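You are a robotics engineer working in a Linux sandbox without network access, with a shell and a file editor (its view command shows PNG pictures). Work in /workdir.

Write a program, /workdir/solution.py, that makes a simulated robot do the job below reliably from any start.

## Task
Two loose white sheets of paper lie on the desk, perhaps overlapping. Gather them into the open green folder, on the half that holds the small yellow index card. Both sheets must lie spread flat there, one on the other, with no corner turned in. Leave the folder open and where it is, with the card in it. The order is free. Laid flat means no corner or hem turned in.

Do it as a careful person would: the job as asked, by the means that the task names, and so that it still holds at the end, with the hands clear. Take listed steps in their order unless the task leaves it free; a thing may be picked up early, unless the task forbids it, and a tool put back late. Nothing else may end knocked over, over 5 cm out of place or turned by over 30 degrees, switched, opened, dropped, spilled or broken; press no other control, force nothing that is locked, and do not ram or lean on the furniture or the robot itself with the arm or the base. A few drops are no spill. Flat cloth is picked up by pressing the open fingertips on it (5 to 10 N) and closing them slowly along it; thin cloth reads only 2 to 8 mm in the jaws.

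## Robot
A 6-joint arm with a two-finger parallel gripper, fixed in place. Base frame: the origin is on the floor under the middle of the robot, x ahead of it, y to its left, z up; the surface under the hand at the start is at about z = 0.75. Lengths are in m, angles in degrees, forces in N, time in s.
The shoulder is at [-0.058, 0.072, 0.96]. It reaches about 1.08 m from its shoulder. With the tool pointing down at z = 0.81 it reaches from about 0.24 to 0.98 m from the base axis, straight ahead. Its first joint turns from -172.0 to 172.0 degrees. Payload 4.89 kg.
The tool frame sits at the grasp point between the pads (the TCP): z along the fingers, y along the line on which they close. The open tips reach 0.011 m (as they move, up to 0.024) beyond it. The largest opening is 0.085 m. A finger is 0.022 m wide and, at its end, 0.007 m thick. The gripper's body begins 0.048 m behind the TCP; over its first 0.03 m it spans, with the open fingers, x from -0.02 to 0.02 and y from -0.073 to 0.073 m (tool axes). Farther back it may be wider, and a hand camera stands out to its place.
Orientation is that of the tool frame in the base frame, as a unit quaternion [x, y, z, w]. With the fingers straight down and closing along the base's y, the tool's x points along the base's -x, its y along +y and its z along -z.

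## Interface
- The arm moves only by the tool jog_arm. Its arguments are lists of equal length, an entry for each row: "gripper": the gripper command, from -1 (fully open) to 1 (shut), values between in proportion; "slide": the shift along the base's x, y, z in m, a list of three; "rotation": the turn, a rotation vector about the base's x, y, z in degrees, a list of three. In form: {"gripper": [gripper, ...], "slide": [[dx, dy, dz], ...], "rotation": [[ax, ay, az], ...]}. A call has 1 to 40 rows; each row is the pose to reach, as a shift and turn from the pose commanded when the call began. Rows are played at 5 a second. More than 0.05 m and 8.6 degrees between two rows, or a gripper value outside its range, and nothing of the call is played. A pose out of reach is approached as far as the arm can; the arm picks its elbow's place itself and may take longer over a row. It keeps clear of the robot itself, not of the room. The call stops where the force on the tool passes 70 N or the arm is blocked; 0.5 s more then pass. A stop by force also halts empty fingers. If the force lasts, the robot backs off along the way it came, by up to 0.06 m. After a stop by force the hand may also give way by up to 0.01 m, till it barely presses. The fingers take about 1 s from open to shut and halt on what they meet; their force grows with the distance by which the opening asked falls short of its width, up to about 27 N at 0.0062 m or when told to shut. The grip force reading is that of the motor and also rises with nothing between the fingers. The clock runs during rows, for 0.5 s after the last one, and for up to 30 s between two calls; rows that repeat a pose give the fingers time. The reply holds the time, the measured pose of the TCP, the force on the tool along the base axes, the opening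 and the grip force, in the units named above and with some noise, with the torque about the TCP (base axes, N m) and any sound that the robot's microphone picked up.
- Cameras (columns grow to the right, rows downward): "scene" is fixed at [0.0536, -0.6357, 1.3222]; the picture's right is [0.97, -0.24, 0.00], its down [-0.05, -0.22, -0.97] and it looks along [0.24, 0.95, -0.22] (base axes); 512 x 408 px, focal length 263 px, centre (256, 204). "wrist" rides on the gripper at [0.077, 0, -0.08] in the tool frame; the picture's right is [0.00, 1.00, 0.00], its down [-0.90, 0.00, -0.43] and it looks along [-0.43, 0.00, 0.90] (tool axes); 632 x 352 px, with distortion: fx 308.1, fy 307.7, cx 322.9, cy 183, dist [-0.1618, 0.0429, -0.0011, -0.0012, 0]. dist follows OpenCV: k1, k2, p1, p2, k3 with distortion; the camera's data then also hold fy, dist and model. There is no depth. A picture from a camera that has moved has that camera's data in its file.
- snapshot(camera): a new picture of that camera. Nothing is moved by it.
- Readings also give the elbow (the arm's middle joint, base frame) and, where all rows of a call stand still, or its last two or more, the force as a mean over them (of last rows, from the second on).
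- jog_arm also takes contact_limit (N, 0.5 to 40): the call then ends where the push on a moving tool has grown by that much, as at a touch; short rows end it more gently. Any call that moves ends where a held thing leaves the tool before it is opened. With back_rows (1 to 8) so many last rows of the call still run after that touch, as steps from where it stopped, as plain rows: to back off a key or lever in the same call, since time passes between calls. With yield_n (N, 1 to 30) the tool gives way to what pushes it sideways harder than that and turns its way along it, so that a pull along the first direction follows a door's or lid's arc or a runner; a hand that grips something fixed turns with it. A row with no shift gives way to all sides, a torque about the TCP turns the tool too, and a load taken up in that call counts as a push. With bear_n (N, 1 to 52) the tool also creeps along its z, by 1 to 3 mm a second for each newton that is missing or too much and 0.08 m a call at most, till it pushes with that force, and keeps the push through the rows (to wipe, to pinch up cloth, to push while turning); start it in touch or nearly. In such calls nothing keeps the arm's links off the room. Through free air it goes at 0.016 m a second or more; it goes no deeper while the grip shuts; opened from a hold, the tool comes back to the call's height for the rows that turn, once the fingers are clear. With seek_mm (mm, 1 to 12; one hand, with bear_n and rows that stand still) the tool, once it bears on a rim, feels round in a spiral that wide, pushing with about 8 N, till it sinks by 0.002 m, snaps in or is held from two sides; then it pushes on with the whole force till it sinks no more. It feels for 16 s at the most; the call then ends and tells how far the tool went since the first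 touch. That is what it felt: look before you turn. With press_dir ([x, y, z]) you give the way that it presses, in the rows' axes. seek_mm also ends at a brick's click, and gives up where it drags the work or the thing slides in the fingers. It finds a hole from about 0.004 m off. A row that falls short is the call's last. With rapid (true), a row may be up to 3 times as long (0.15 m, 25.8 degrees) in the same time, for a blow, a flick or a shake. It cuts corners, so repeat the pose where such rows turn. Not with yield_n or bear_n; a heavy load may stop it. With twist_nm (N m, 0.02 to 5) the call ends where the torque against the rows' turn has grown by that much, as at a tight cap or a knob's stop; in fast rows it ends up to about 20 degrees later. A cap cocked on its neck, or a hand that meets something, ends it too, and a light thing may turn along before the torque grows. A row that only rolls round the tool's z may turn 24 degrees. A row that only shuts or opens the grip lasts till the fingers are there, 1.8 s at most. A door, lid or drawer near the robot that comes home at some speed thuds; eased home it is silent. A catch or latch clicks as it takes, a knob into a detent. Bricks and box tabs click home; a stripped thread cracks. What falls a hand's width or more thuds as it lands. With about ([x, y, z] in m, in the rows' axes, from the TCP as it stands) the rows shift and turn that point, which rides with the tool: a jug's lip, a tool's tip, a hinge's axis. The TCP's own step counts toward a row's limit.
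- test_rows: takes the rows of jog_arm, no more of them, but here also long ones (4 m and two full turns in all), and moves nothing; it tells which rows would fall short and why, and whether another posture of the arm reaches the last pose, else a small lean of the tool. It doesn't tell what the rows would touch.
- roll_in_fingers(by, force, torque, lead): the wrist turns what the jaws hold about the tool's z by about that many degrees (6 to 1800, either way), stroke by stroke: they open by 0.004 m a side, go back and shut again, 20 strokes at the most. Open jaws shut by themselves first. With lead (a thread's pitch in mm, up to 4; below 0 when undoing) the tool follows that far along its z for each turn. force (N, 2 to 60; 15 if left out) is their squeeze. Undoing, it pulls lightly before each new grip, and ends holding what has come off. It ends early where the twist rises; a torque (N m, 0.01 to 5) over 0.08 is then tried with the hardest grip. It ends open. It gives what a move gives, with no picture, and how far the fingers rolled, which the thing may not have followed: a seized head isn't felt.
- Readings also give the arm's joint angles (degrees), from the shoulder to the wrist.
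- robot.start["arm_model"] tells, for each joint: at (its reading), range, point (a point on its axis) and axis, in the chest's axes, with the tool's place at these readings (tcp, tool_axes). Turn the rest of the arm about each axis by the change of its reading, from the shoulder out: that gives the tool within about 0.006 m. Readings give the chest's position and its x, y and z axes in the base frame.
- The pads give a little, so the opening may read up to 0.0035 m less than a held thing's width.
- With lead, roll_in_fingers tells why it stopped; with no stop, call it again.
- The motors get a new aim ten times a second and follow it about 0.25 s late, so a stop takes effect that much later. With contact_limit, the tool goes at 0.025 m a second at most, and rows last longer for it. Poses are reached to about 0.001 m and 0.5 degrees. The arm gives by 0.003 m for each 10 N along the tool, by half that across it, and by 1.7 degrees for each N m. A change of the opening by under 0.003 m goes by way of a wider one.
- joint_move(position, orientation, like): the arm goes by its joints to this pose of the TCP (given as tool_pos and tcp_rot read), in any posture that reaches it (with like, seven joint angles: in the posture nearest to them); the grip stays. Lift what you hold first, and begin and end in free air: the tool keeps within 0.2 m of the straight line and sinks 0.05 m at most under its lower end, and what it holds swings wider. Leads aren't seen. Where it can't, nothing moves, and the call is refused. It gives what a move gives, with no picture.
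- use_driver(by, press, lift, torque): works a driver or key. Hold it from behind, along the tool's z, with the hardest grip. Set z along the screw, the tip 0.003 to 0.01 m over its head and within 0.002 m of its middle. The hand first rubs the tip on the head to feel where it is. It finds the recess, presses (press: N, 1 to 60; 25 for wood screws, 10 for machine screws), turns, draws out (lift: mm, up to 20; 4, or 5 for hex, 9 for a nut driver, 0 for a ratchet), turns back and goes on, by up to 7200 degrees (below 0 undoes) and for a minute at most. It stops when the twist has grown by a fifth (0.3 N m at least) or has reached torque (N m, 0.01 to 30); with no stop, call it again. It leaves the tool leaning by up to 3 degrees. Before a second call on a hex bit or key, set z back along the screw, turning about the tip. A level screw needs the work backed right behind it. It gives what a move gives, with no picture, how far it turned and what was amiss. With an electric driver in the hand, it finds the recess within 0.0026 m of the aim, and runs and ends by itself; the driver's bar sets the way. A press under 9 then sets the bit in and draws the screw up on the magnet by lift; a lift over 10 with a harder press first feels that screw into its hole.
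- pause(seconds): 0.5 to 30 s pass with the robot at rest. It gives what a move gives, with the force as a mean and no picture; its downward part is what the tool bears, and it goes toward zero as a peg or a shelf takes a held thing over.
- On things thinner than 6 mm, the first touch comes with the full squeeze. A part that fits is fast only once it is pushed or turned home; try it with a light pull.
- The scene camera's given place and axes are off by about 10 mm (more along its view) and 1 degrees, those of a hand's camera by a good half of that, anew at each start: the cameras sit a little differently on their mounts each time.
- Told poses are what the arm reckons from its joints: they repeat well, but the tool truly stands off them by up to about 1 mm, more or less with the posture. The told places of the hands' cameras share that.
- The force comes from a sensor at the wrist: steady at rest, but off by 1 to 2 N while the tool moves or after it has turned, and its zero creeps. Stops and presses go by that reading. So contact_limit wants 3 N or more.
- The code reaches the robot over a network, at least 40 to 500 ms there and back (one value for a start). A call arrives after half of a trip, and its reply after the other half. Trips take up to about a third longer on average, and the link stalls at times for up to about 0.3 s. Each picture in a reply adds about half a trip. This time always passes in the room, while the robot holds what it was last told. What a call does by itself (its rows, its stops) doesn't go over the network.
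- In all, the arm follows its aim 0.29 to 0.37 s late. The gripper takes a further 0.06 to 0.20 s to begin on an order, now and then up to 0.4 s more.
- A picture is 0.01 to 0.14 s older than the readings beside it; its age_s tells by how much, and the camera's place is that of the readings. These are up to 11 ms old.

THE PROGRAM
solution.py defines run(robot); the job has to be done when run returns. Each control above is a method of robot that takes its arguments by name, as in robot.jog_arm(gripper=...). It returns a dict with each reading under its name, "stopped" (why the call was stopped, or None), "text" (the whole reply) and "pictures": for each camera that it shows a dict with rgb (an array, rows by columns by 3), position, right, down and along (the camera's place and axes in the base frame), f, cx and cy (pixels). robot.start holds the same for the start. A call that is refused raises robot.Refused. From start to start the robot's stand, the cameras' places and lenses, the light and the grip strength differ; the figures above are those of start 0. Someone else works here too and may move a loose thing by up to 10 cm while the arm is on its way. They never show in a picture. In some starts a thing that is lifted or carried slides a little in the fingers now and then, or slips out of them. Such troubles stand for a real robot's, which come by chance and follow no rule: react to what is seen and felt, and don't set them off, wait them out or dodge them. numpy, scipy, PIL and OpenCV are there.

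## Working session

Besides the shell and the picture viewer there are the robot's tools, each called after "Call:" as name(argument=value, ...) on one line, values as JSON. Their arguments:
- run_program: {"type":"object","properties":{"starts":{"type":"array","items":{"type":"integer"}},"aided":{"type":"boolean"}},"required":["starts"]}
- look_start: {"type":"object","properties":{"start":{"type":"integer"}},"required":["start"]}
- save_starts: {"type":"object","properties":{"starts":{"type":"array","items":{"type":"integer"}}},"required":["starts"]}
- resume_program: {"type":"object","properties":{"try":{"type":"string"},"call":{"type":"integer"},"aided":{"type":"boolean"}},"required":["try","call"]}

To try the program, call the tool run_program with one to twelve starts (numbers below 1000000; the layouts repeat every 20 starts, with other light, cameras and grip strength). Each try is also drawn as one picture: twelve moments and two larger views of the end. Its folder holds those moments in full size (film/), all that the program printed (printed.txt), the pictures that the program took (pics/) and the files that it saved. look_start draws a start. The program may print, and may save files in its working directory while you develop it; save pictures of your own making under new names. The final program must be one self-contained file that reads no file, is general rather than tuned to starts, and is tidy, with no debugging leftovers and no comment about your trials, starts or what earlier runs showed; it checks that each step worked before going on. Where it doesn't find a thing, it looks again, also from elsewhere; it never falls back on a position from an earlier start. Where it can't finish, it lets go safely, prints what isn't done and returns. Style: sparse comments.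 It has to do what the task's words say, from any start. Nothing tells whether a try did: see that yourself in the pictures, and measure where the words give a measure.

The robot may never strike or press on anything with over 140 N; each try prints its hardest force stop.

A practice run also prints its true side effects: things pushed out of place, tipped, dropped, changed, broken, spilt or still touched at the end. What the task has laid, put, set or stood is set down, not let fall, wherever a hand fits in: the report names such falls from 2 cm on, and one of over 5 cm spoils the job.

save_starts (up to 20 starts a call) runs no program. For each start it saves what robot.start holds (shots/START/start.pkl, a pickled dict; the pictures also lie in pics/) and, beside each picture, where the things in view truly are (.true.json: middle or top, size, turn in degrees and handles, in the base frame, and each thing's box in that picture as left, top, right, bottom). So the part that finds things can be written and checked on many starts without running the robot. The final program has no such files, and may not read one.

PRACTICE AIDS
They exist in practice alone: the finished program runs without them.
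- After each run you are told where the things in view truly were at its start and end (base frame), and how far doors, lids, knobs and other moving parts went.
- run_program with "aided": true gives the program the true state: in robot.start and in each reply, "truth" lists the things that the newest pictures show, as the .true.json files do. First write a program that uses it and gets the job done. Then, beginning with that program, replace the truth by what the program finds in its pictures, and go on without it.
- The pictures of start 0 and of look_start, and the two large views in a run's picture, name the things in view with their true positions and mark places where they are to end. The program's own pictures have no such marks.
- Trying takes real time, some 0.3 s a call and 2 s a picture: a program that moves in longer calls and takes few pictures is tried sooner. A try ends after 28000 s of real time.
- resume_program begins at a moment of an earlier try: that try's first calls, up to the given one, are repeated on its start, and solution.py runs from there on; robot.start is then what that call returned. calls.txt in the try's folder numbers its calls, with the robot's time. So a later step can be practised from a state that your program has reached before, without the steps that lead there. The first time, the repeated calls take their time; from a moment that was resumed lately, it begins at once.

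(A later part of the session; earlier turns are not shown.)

View /workdir/pics/a.png

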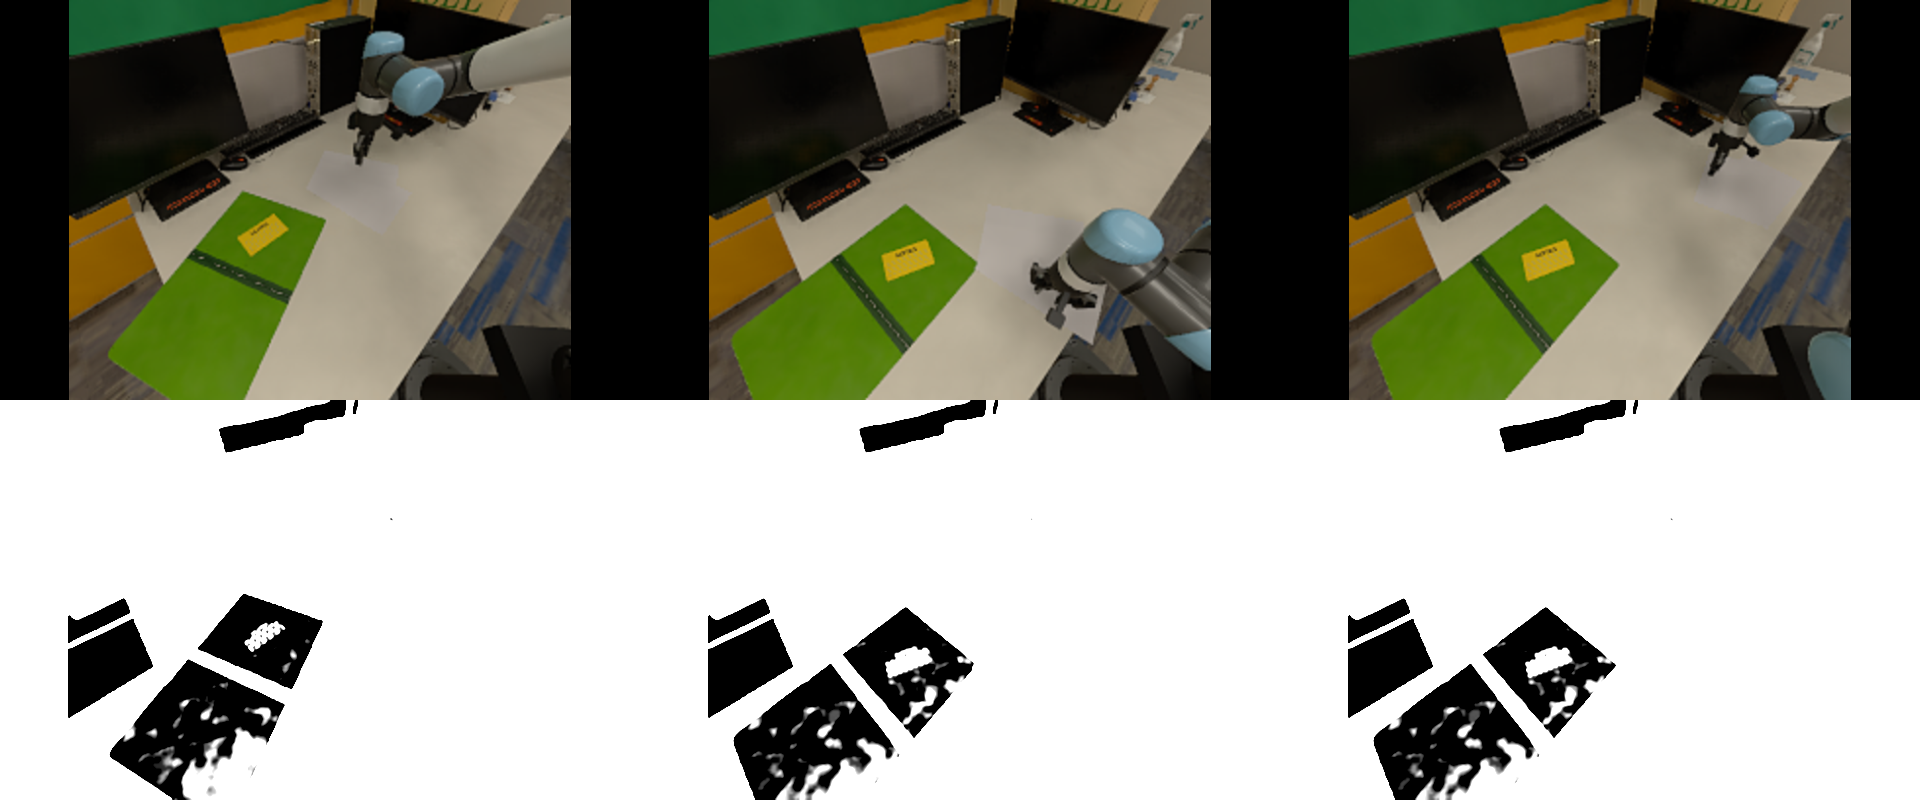

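```bash
cd /workdir && ls && wc -l p1_vision.py p2_arm.py p3_job.py harness.py build.sh && cat build.sh && cat p1_vision.py
```

```text
build.sh
col.py
e1.py
e2.py
e3.py
e4.py
explib.py
f_offset.py
f_overlap.py
f_resume.py
f_slip.py
final.py
harness.py
k2.py
k3.py
k4.py
k5.py
kin.py
mont.py
p1_vision.py
p2_arm.py
p3_job.bak1
p3_job.py
pics
runs
rv.py
shots
show.py
solution.py
start0
t1.py
t2.py
t3.py
t4.py
tv.py
tv0.py
viz.py
x1.py
x_part.py
  423 p1_vision.py
  111 p2_arm.py
  430 p3_job.py
   60 harness.py
    5 build.sh
 1029 total
#!/bin/bash
cd /workdir
cat p1_vision.py p2_arm.py p3_job.py > final.py
if [ "$1" = dev ]; then cat final.py harness.py $2 > solution.py; else cp final.py solution.py; fi
python3 -c "import ast;ast.parse(open('solution.py').read())" && python3 -m pyflakes final.py 2>/dev/null; wc -l solution.py
"""Gather two loose sheets into the open folder, on the half that holds the index card.

Pinching creases paper, so each sheet is slid over the desk's edge, taken by the overhang
and drawn onto the folder with that edge lifted. A flat thing's pose is (x, y, heading);
a sheet's heading runs along its short side, the folder's from its spine towards the card.
"""
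from contextlib import suppress
from itertools import product

import cv2
import numpy as np
from scipy import ndimage
from scipy.optimize import least_squares
from scipy.spatial.transform import Rotation

DESK_Z = 0.75
SHEET = np.array([0.105, 0.1485])  # half sides of A4
PAPER_TINT = 0.042  # paper is bluer than the desk by about twice this, in log colour
HIDDEN, OTHER, DESK, PAPER, GREEN, CARD = range(6)
BARE = (DESK, GREEN, CARD)


class Trouble(Exception):
    """A step did not work; the desk has to be looked at afresh."""


# ---------- plane geometry ----------

def unit(heading):
    return np.array([np.cos(np.radians(heading)), np.sin(np.radians(heading))])


def heading_of(vector):
    return np.degrees(np.arctan2(vector[1], vector[0]))


def nearest_angle(angle, reference, period=360.0):
    return reference + (angle - reference + period / 2) % period - period / 2


def axes(pose):
    return np.array([unit(pose[2]), unit(pose[2] + 90)])


def to_local(pose, points):
    return (np.asarray(points)[..., :2] - pose[:2]) @ axes(pose).T


def to_world(pose, points):
    return np.asarray(points) @ axes(pose) + pose[:2]


def shifted(pose, along=0.0, across=0.0, turn=0.0):
    return np.append(to_world(pose, [along, across]), pose[2] + turn)


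def relative(frame, pose):
    """The pose as a shift and turn of the frame."""
    return np.append(to_local(frame, pose), pose[2] - frame[2])


def outside(pose, half, points):
    """Signed distance of points from a rectangle, negative inside."""
    return (np.abs(to_local(pose, points)) - half).max(-1)


def corners(pose, half=SHEET):
    return to_world(pose, np.array([[1, 1], [-1, 1], [-1, -1], [1, -1]]) * half)


def apart(a, b):
    """How far the corners of a sheet at pose a are from those of one at pose b."""
    b = np.append(b[:2], nearest_angle(b[2], a[2], 180))
    return np.linalg.norm(corners(a) - corners(b), axis=1).max()


def grid(centre, reach, step):
    ticks = np.arange(-reach, reach + step / 2, step)
    return np.dstack(np.meshgrid(ticks, ticks)) + centre[:2]


def robust_fit(residuals, start, scales=(0.008, 0.003, 0.001), step=None):
    for scale in scales:
        start = least_squares(residuals, start, loss='cauchy', f_scale=scale, x_scale=step, max_nfev=40).x
    return start


# ---------- pictures ----------

def opened(mask, size):
    kernel = cv2.getStructuringElement(cv2.MORPH_ELLIPSE, (size, size))
    return cv2.morphologyEx(mask.astype(np.uint8), cv2.MORPH_OPEN, kernel) > 0


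def grown(mask, by):
    kernel = cv2.getStructuringElement(cv2.MORPH_ELLIPSE, (2 * by + 1, 2 * by + 1))
    return cv2.dilate(mask.astype(np.uint8), kernel) > 0


def sample(image, pixels):
    return ndimage.map_coordinates(image, [pixels[..., 1], pixels[..., 0]], order=1, mode='nearest')


class Camera:
    """What is learnt about the wrist camera from picture to picture."""

    def __init__(self):
        self.mount = np.zeros(6)  # correction of its place and axes, in its own frame
        self.desk_tint = 0.0
        self.counts = 0.0

    def note_tints(self, tints):
        """The desk has the commonest tint among the light surfaces in wide views."""
        counts, bins = np.histogram(tints, 240, (-0.6, 0.6))
        self.counts += counts
        self.desk_tint = bins[ndimage.gaussian_filter1d(self.counts, 3).argmax()]


class View:
    """A wrist picture with its pixels sorted into desk, paper, folder and card."""

    def __init__(self, camera, picture, tool_pos, tool_rot, opening):
        self.camera = camera
        self.position = np.array(picture['position'], float)
        self.frame = np.array([picture[k] for k in ('right', 'down', 'along')], float).T
        self.lens = np.array([[picture['f'], 0, picture['cx']],
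                              [0, picture.get('fy', picture['f']), picture['cy']], [0, 0, 1]])
        self.dist = np.array(picture.get('dist', np.zeros(5)), float)
        self.rgb = np.asarray(picture['rgb'], np.float32)
        self.labels = self.classify(self.finger_mask(tool_pos, tool_rot, opening))

    def rays(self, pixels):
        if not len(pixels):
            return np.zeros((0, 3))
        flat = cv2.undistortPointsIter(np.asarray(pixels, float).reshape(-1, 1, 2), self.lens, self.dist,
                                       None, None, (cv2.TERM_CRITERIA_COUNT, 20, 0))[:, 0]
        return np.column_stack([flat, np.ones(len(flat))])

    def placement(self, mount=None):
        mount = self.camera.mount if mount is None else mount
        return self.position + self.frame @ mount[:3], self.frame @ Rotation.from_rotvec(mount[3:]).as_matrix()

    def on_desk(self, rays, height=0.001, mount=None):
        position, frame = self.placement(mount)
        ways = rays @ frame.T
        return position[:2] + ways[:, :2] * ((position[2] - DESK_Z - height) / np.maximum(-ways[:, 2], 0.02))[:, None]

    def labels_at(self, points):
        position, frame = self.placement()
        seen = (np.insert(points, 2, DESK_Z, axis=-1) - position) @ frame
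        x, y = np.moveaxis(seen[..., :2] / np.maximum(seen[..., 2:], 1e-3), -1, 0)
        k1, k2, p1, p2, k3 = self.dist
        r2 = np.minimum(x * x + y * y, 4.0)
        gain = 1 + r2 * (k1 + r2 * (k2 + r2 * k3))
        col = self.lens[0, 0] * (x * gain + 2 * p1 * x * y + p2 * (r2 + 2 * x * x)) + self.lens[0, 2]
        row = self.lens[1, 1] * (y * gain + 2 * p2 * x * y + p1 * (r2 + 2 * y * y)) + self.lens[1, 2]
        found = ndimage.map_coordinates(self.labels, [row, col], order=0, cval=HIDDEN)
        return np.where(r2 < 3.0, found, HIDDEN)

    def finger_mask(self, tool_pos, tool_rot, opening):
        rows, cols = self.rgb.shape[:2]
        pixels = np.dstack(np.meshgrid(np.arange(0, cols, 4), np.arange(0, rows, 4))) + 1.5
        ways = tool_rot.inv().apply(self.rays(pixels.reshape(-1, 2)) @ self.frame.T)
        origin = tool_rot.inv().apply(self.position - tool_pos)
        hit = np.zeros(len(ways), bool)
        for side in (-0.018, -0.006, 0.006, 0.018):
            _, y, z = (origin + ways * ((side - origin[0]) / np.minimum(ways[:, 0], -1e-3))[:, None]).T
            out = np.abs(y) - opening / 2
            hit |= (z < 0.036 - 0.15 * opening) & (out > -0.007) & (out < 0.026 + np.maximum(-z, 0))
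        return cv2.resize(hit.reshape(pixels.shape[:2]).astype(np.uint8), (cols, rows)) > 0

    def classify(self, near_fingers):
        rgb = cv2.GaussianBlur(self.rgb, (0, 0), 1.0) + 2
        pale = rgb.max(2) < 1.6 * rgb.min(2)
        level = np.percentile(rgb.mean(2)[pale], 90) if pale.any() else 255.0
        light = opened(pale & (rgb.mean(2) > 0.6 * level), 7)
        log = np.log(cv2.GaussianBlur(rgb, (0, 0), 1.2))
        tint = log[..., 2] - log[..., :2].mean(2)
        labels = np.full(light.shape, OTHER, np.uint8)
        core = ~grown(~light, 5)
        if self.position[2] > DESK_Z + 0.35:
            self.camera.note_tints(tint[core & (rgb.mean(2) > 0.8 * level)])
        core &= np.abs(tint - self.camera.desk_tint) < PAPER_TINT
        if core.any():
            desk_tint, white = np.median(tint[core]), np.median(rgb[core], axis=0)
            r, g, b = np.moveaxis(rgb / white, -1, 0)
            green = (g > 1.15 * r) & (g > 1.15 * b) & (g > 0.15)
            paper = opened(light & (np.abs(tint - desk_tint - 2.5 * PAPER_TINT) < 1.5 * PAPER_TINT), 7)
            desk = light & (np.abs(tint - desk_tint) < PAPER_TINT)
            labels[desk & ~(grown(paper, 3) & grown(green, 3))] = DESK
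            labels[paper] = PAPER
            labels[green] = GREEN
            labels[opened(~green & (g > 2.2 * b) & (g > 0.78 * r) & (g > 0.5), 3)] = CARD
        labels[near_fingers & grown(opened((labels == OTHER) & ~light, 5), 4)] = HIDDEN
        return labels

    def outline(self, mask, channels, beside=None):
        """Rays to the sub-pixel outline of a mask; each point uses the first channel with a clear step."""
        contours = cv2.findContours(mask.astype(np.uint8), cv2.RETR_EXTERNAL, cv2.CHAIN_APPROX_NONE)[0]
        contours = [c[:, 0].astype(float) for c in contours if len(c) > 60]
        if not contours:
            return np.zeros((0, 3))
        points = np.vstack([ndimage.uniform_filter1d(c, 5, axis=0, mode='wrap')[::3] for c in contours])
        along = np.vstack([(np.roll(c, -6, 0) - np.roll(c, 6, 0))[::3] for c in contours])
        along /= np.linalg.norm(along, axis=1, keepdims=True) + 1e-9
        out = along[:, ::-1] * [-1, 1]
        rows, cols = mask.shape
        beyond = points + 6 * out
        keep = (beyond > 1).all(1) & (beyond < [cols - 2, rows - 2]).all(1)
        keep &= sample(grown(self.labels == HIDDEN, 3).astype(np.float32), points) == 0
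        if beside is not None:
            keep &= sample(beside.astype(np.float32), beyond) > 0.5
        steps = np.arange(-5, 7.1, 0.5)
        pixels = (points[:, None, None] + out[:, None, None] * steps[:, None, None]
                  + along[:, None, None] * np.arange(-3, 4)[:, None])
        offset = np.full(len(points), np.nan)
        for image, least in channels:
            profile = sample(image, pixels).mean(2)
            peak = profile[:, :11].argmax(1)
            high = np.sort(profile[:, :11], 1)[:, -4:].mean(1)
            low = np.sort(profile[:, 11:], 1)[:, :4].mean(1)
            share = np.clip(((profile.T - low) / np.maximum(high - low, 1e-6) - 0.25) / 0.5, 0, 1).T
            share[np.arange(len(steps)) < peak[:, None]] = 1
            clear = np.isnan(offset) & (high - low > least)
            offset[clear] = (steps[0] + 0.5 * (np.minimum.accumulate(share, 1).sum(1) - 0.5))[clear]
        keep &= ~np.isnan(offset)
        return self.rays((points + out * offset[:, None])[keep])

    def paper_outline(self):
        log = np.log(self.rgb + 2)
        blue = self.rgb[..., 2] / max(np.percentile(self.rgb[..., 2], 90), 1)
        return self.outline(self.labels == PAPER, [(blue, 0.22), (log[..., 2] - log[..., :2].mean(2), PAPER_TINT)])

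    def folder_outline(self):
        r, g, b = np.moveaxis(self.rgb, -1, 0)
        mask = cv2.morphologyEx((self.labels >= GREEN).astype(np.uint8), cv2.MORPH_CLOSE, np.ones((5, 5)))
        return self.outline(mask, [(g - (r + b) / 2, 20)], beside=~grown(self.labels >= PAPER, 1))

    def card_outline(self):
        mask = ndimage.binary_fill_holes(self.labels == CARD)
        return self.outline(mask, [(self.rgb[..., 0] - self.rgb[..., 1], 20)], beside=self.labels == GREEN)

    def desk_outline(self):
        mask = grown(self.labels >= DESK, 2)
        mask = ~grown(~mask, 2)
        grey = self.rgb.mean(2)
        return self.outline(opened(mask, 15), [(grey / max(np.percentile(grey, 90), 1), 0.15)])


def label_map(views, points):
    """Labels of desk points, each from the view that has it nearest below the camera."""
    labels = np.full(points.shape[:-1], HIDDEN, np.uint8)
    best = np.full(labels.shape, np.inf)
    for view in views:
        found = view.labels_at(points)
        rank = np.linalg.norm(points - view.position[:2], axis=-1) + 10 * (found == OTHER)
        better = (found != HIDDEN) & (rank < best)
        labels[better], best[better] = found[better], rank[better]
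    return labels


# ---------- finding things ----------

def blobs(mask, points, least_area, step):
    """Bounding rectangles (pose, half sides) of the mask's blobs, long side first."""
    numbered, count = ndimage.label(mask)
    for number in 1 + np.flatnonzero(np.bincount(numbered.ravel())[1:] * step ** 2 > least_area):
        centre, size, angle = cv2.minAreaRect(points[numbered == number].astype(np.float32))
        yield np.array([*centre, angle + 90 * (size[1] > size[0])]), np.sort(size)[::-1] / 2


def find_folder(views, base):
    """Rough (pose, half sides) of the open folder and of the card in it, or None."""
    step = 0.004
    points = grid(base, 1.2, step)
    labels = label_map(views, points)
    green = ndimage.binary_closing(labels >= GREEN, iterations=5)
    for folder, half in blobs(opened(green, 5), points, 0.09, step):
        inside = outside(folder, half, points) < 0
        if (labels[outside(folder, half + 0.01, points) < 0] == HIDDEN).mean() > 0.15 or green[inside].mean() < 0.6:
            continue
        for card in blobs(inside & ndimage.binary_closing(labels == CARD, iterations=2), points, 0.003, step):
            folder[2] += 180 * (to_local(folder, card[0])[0] < 0)
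            return (folder, half), card
    return None


def fit_folder(view, guess, half):
    """Pose of the folder near the guess, or None where its outline isn't there."""
    points = view.on_desk(view.folder_outline())
    points = points[outside(guess, half, points) < 0.15]
    if len(points) < 80:
        return None
    pose = robust_fit(lambda p: outside(p, half, points), guess, (0.05, 0.01, 0.003, 0.001), [0.01, 0.01, 3])
    local = np.abs(to_local(pose, points)) - half
    on_edge = (np.abs(local) < 0.003) & (local.max(1) < 0.003)[:, None]
    return pose if on_edge.sum(0).min() > 20 and on_edge.any(1).mean() > 0.5 else None


def calibrate(views, folder, card):
    """Camera correction, folder and card that make the views agree; None if they don't."""
    outlines = [(v, v.folder_outline(), v.card_outline()) for v in views]
    outlines = [(v, f[np.abs(outside(*folder, v.on_desk(f))) < 0.03], c[np.abs(outside(*card, v.on_desk(c))) < 0.03])
                for v, f, c in outlines]

    def gaps(x):
        return np.concatenate([g for v, f, c in outlines for g in (
            outside(x[6:9], x[9:11], v.on_desk(f, 0.001, x[:6])),
            outside(x[11:14], x[14:16], v.on_desk(c, 0.003, x[:6])))])

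    step = np.array([0.005] * 3 + [0.009] * 3 + [0.01, 0.01, 3, 0.01, 0.01] * 2)
    x = robust_fit(lambda x: np.append(gaps(x), 0.0005 * x[:6] / step[:6]),
                   np.concatenate([np.zeros(6), *folder, *card]), step=step)
    if np.percentile(np.abs(gaps(x)), 75) > 0.0012 or (np.abs(x[:6]) > 4 * step[:6]).any():
        return None
    return x[:6], (x[6:9], x[9:11]), (x[11:14], x[14:16])


def fit_edge(views, base, guess):
    """The desk's edge near the guess, as its point nearest the base and the heading inward, or None."""
    points = np.vstack([v.on_desk(v.desk_outline(), 0.0) for v in views])
    points = points[np.abs(to_local(guess, points)[:, 0]) < 0.015] - base
    points = points[np.linalg.norm(points, axis=1) < 0.9]
    if len(points) < 40:
        return None
    start = [np.linalg.norm(guess[:2] - base), guess[2]]
    offset, heading = robust_fit(lambda p: points @ unit(p[1]) - p[0], start, (0.003, 0.001), [0.01, 1])
    return np.append(base + offset * unit(heading), heading)


def find_front_edge(views, base):
    """The straight edge that has all of the desk behind it, seen from the base, or None."""
    points = np.vstack([v.on_desk(v.desk_outline(), 0.0) for v in views]) - base
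    points = points[np.linalg.norm(points, axis=1) < 0.9]
    area = grid(base, 0.9, 0.02)
    parts = ndimage.label(opened(label_map(views, area) >= DESK, 5))[0]
    sizes = np.bincount(parts.ravel(), minlength=2)[1:]
    if sizes.max() < 100:
        return None
    surface = area[parts == 1 + sizes.argmax()] - base
    best, votes = None, 40
    for heading in np.arange(-180, 180, 1.0):
        depth, near = points @ unit(heading), np.percentile(surface @ unit(heading), 1)
        for offset in np.arange(near - 0.07, near + 0.01, 0.005) if near > 0.15 else ():
            count = (np.abs(depth - offset) < 0.006).sum()
            if count > votes:
                best, votes = np.append(base + offset * unit(heading), heading), count
    return None if best is None else fit_edge(views, base, best)


def sheet_candidates(score, points, step):
    """Poses at which a sheet fits well into the paper and along its outline."""
    found = []
    window = grid(np.zeros(2), step * round(0.2 / step), step)
    for heading in np.arange(0, 180, 3.0):
        distance = outside(np.array([0, 0, heading]), SHEET, window)
        kernel = np.where(distance < 0, 1.0, -0.7 * (distance < 0.012)).astype(np.float32)
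        fit = cv2.filter2D(score, -1, kernel, borderType=cv2.BORDER_CONSTANT)
        peaks = (fit == ndimage.maximum_filter(fit, 7)) & (fit * step ** 2 > 0.02)
        found += [(f, np.append(p, heading)) for f, p in zip(fit[peaks], points[peaks])]
    return [pose for _, pose in sorted(found, key=lambda item: -item[0])[:400]]


def misfit(views, poses, half, margin, inside=(), around=()):
    """The area that shows the given labels inside the rectangles or closely around them."""
    step = 0.005
    points = grid(np.mean(poses, axis=0), 0.8, step)
    labels = label_map(views, points)
    distance = np.min([outside(pose, half, points) for pose in poses], axis=0)
    wrong = np.isin(labels, inside) & (distance < -margin)
    wrong |= np.isin(labels, around) & (distance > margin) & (distance < 0.06)
    return opened(wrong, 2).sum() * step ** 2


def fit_sheets(views, guesses):
    """Sheet poses near the guesses whose union explains the paper in view, or None."""
    start = np.concatenate(guesses)

    def gaps(x, at):
        return np.min([outside(pose, SHEET, at) for pose in x.reshape(-1, 3)], axis=0)

    edge = np.vstack([v.on_desk(v.paper_outline()) for v in views])
    edge = edge[np.abs(gaps(start, edge)) < 0.04]
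    if len(edge) < 40:
        return None
    steps = np.array([0.01, 0.01, 3] * len(guesses))
    x = robust_fit(lambda x: np.append(gaps(x, edge), 0.0004 * (x - start) / steps), start, step=steps)
    sheets = list(x.reshape(-1, 3))
    return sheets if misfit(views, sheets, SHEET, 0.005, BARE, [PAPER]) < 0.0008 else None


def fit_trailing_sheet(view, guess):
    """Pose of a sheet with one long side lifted, from the part that still lies flat, or None."""
    edge = view.on_desk(view.paper_outline())
    edge = edge[(to_local(guess, edge)[:, 0] > 0.025) & (np.abs(outside(guess, SHEET, edge)) < 0.05)]
    if len(edge) < 40:
        return None
    pose = robust_fit(lambda p: outside(p, SHEET, edge), guess, (0.02, 0.004, 0.001), [0.01, 0.01, 3])
    on_side = np.abs(np.abs(to_local(pose, edge)) - SHEET) < 0.002
    return pose if on_side.sum(0).min() > 8 and on_side.any(1).mean() > 0.7 else None


def find_sheets(views, centre):
    """Poses of the two sheets that best explain the paper in view; alike where only one outline shows."""
    step = 0.005
    points = grid(centre, 0.7, step)
    labels = label_map(views, points)
    score = ((labels == PAPER) - 1.5 * np.isin(labels, BARE)).astype(np.float32)
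    options = sheet_candidates(score, points, step)
    if not options:
        return None
    near = grown(labels == PAPER, 10)
    covers = np.array([outside(pose, SHEET, points[near]) < 0 for pose in options], np.float32)
    shared = (covers * score[near]) @ covers.T * step ** 2
    union = shared.diagonal() + shared.diagonal()[:, None] - shared
    single = options[shared.diagonal().argmax()]
    pair = [options[i] for i in np.unravel_index(union.argmax(), union.shape)]
    return fit_sheets(views, pair if union.max() > shared.max() + 0.001 else [single, single])


def seen_share(views, pose):
    points = to_world(pose, grid(np.zeros(2), 0.95, 0.1).reshape(-1, 2) * SHEET)
    return (label_map(views, points) == PAPER).mean()
```

```bash
cd /workdir && cat p2_arm.py && cat harness.py
```

```text
# ---------- the arm ----------
# A tool pose is (x, y, z, yaw, roll, tilt, grip); with no roll and tilt the fingers point down.

OPEN, AJAR, HALF_OPEN, LOOSE, SHUT = -1.0, -0.2, 0.0, 0.7, 1.0
TRAVEL_HEIGHT = 0.13


def grip_for(opening):
    return 1 - 2 * opening / 0.085


def orientation(pose):
    return Rotation.from_euler('ZXY', pose[3:6] + [0, 0, 180], degrees=True)


def upright(point, height, yaw, grip):
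    return np.array([point[0], point[1], DESK_Z + height, yaw, 0, 0, grip])


def lifted(pose, height):
    return np.concatenate([pose[:2], [max(pose[2], DESK_Z + height)], pose[3:]])


def between(path, most):
    """Poses along a path that differ by no more than the given steps."""
    poses = []
    for a, b in zip(path, path[1:]):
        poses += list(np.linspace(a, b, 2 + int(np.linalg.norm((b - a) / most)))[1:])
    return poses


class Arm:
    """Moves the tool through absolute poses and raises Trouble where it doesn't arrive."""

    def __init__(self, robot):
        self.robot, self.reply = robot, robot.start
        self.base = np.add(robot.start['arm_model']['point'][0], robot.start['chest position'])[:2]
        self.pose = upright(self.base, 0, self.azimuth(robot.start['tool_pos']), OPEN)
        self.sync()

    def azimuth(self, point):
        return heading_of(point[:2] - self.base)

    def sync(self):
        angles = Rotation.from_quat(self.reply['tcp_rot']).as_euler('ZXY', degrees=True) - [0, 0, 180]
        self.pose = np.concatenate([self.reply['tool_pos'], nearest_angle(angles, self.pose[3:6]), self.pose[6:]])

    def rows(self, poses):
        undo = orientation(self.pose).inv()
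        return {'gripper': [float(p[6]) for p in poses],
                'slide': [(p[:3] - self.pose[:3]).tolist() for p in poses],
                'rotation': [(orientation(p) * undo).as_rotvec(degrees=True).tolist() for p in poses]}

    def reaches(self, *path):
        poses = between([self.pose, *path], [0.3] * 3 + [40] * 3 + [9])
        return 'fall short' not in self.robot.test_rows(**self.rows(poses))['text']

    def move(self, *path, step=0.04, turn=6.0, grip_step=9.0, rest=2, **feel):
        """Plays the path; True where it ended early at the touch that was asked for."""
        poses = between([self.pose, *path], [step] * 3 + [turn] * 3 + [grip_step])
        poses += poses[-1:] * rest
        for part in np.array_split(np.array(poses), 1 + len(poses) // 28):
            self.reply = self.robot.jog_arm(**self.rows(part), **feel)
            self.pose = part[-1]
            stop = self.reply['stopped'] or ('out of reach' in self.reply['text'] and 'out of reach')
            if not stop and np.linalg.norm(self.pose[:3] - self.reply['tool_pos']) > 0.03:
                stop = 'the tool is not where it was sent'
            if stop or feel:
                self.sync()
            if stop and 'contact_limit' in feel and 'as was asked' in stop:
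                return True
            if stop:
                raise Trouble(f'a move fell short ({stop})')
        return False

    def route(self, goal):
        """A way through free air, clear of the desk and of the robot's body."""
        start, end = lifted(self.pose, TRAVEL_HEIGHT), lifted(goal, TRAVEL_HEIGHT)
        middle = (start + end) / 2
        radii = [np.linalg.norm(pose[:2] - self.base) for pose in (start, middle, end)]
        middle[:2] = self.base + unit(self.azimuth(middle)) * max(radii[1], min(radii[0], radii[2], 0.55))
        return start, middle, end, goal

    def travel(self, goal):
        self.move(*self.route(goal))
        self.sync()

    def press(self, pose, force):
        """Sets the fingertips on the desk under the pose and bears on them."""
        self.travel(lifted(pose, 0.04))
        for _ in range(3):
            if not self.move(pose, step=0.004, rest=0, contact_limit=3):
                raise Trouble('the fingertips met nothing')
            if self.pose[2] < DESK_Z + 0.03:
                self.move(self.pose, bear_n=force)
                return
        raise Trouble('the fingertips met something above the desk')

    def rise(self):
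        self.move(lifted(self.pose, 0.035), step=0.005, rest=0)
        self.move(lifted(self.pose, TRAVEL_HEIGHT))

    def holds_paper(self):
        return self.pose[6] == SHUT and 0.0006 < self.reply['opening'] < 0.01

    def picture(self, camera):
        picture = self.robot.snapshot(camera='wrist')['pictures']['wrist']
        reply = self.reply
        return View(camera, picture, reply['tool_pos'], Rotation.from_quat(reply['tcp_rot']), reply['opening'])


# ================= practice harness (not part of the solution) =================
import pickle, time, traceback
_LOG = open('log.txt', 'w'); _TR = []; _LAST = {}
def _log(*a): print(*a, file=_LOG, flush=True)
def _tpose(t):
    c = np.array(t['own_corners']); return np.append(c.mean(0)[:2], heading_of(c[1]-c[0]+c[2]-c[3]))
def _f(p): return '(%.4f %.4f %.1f)' % (p[0], p[1], nearest_angle(p[2], 0, 180))
def _truth(r):
    s = ''
    for t in r.get('truth', []):
        if t['name'] == 'sheet of paper': s += ' S%s top %.3f op %.2f' % (_f(_tpose(t)), t['top_z'], t['lies_open'])
    for t in r.get('truth', []):
        if t['name'] == 'index card': s += ' card %s %s' % (t['centre'][:2], t['yaw'])
        elif t['name'] == 'open folder': s += ' fold %s %s' % (t['top'][:2], t['yaw'])
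    return s
class _Proxy:
    def __init__(s, r): s.r = r; s.start = r.start; s.Refused = r.Refused; s.last = r.start; s.n = 0
    def test_rows(s, **k):
        r = s.r.test_rows(**k); s.n += 1
        if 'short' in r['text']: _log('    test', r['text'][:120])
        return r
    def jog_arm(s, **k):
        r = s.last = s.r.jog_arm(**k); s.n += 1
        _log('    #%d t=%.1f' % (s.n, r['time']), len(k['gripper']), r['tool_pos'], 'F', r['force'], 'op', r['opening'], 'j', [round(x) for x in r['joint angles']],
             {a: b for a, b in k.items() if a not in ('gripper', 'slide', 'rotation')} or '', (r['stopped'] or '')[:70], 'REACH' if 'out of reach' in r['text'] else '',
             [l for l in r['text'].split('\n') if 'sound' in l or 'heard' in l] or '')
        return r
    def snapshot(s, **k):
        r = s.r.snapshot(**k); s.n += 1
        _TR.append((s.n, r['pictures']['wrist'], r.get('truth', []), {k: s.last[k] for k in ('tool_pos', 'tcp_rot', 'opening')}))
        _log('  pic %d #%d' % (len(_TR) - 1, s.n), _truth(r))
        return r
def _wrap(name):
    f = getattr(Job, name)
    def g(self, *a, **k):
        _log(name, [np.round(x, 3).tolist() for x in a if not isinstance(x, View) and name not in ('measure_folder',)])
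        try: return f(self, *a, **k)
        except Trouble as e: _log('!! TROUBLE in', name, e); raise
        finally:
            if name in ('track', 'survey', 'inspect_folder') and self.sheets is not None:
                _log('  est', *[_f(s) for s in self.sheets], 'target', _f(self.target()), 'edge', _f(self.edge))
            _LAST['job'] = self
    setattr(Job, name, g)
for _n in ('survey', 'measure_folder', 'track', 'inspect_folder', 'slide', 'take', 'lay', 'let_go', 'fetch', 'part'): _wrap(_n)
_misfit = misfit
def misfit(*a, **k):
    r = _misfit(*a, **k); _log('    misfit m=%s: %.5f' % (a[3], r)); return r
_fts = fit_trailing_sheet
def fit_trailing_sheet(v, g):
    r = _fts(v, g); _log('    trailing', None if r is None else np.round(relative(g, r), 4)); return r
_run = run
def run(robot):
    p = _Proxy(robot)
    try: _run(p)
    except Exception: _log(traceback.format_exc()); raise
    finally:
        j = _LAST.get('job')
        pickle.dump({'tr': _TR, 'mount': j.camera.mount if j else None}, open('tr.pkl', 'wb'))
```

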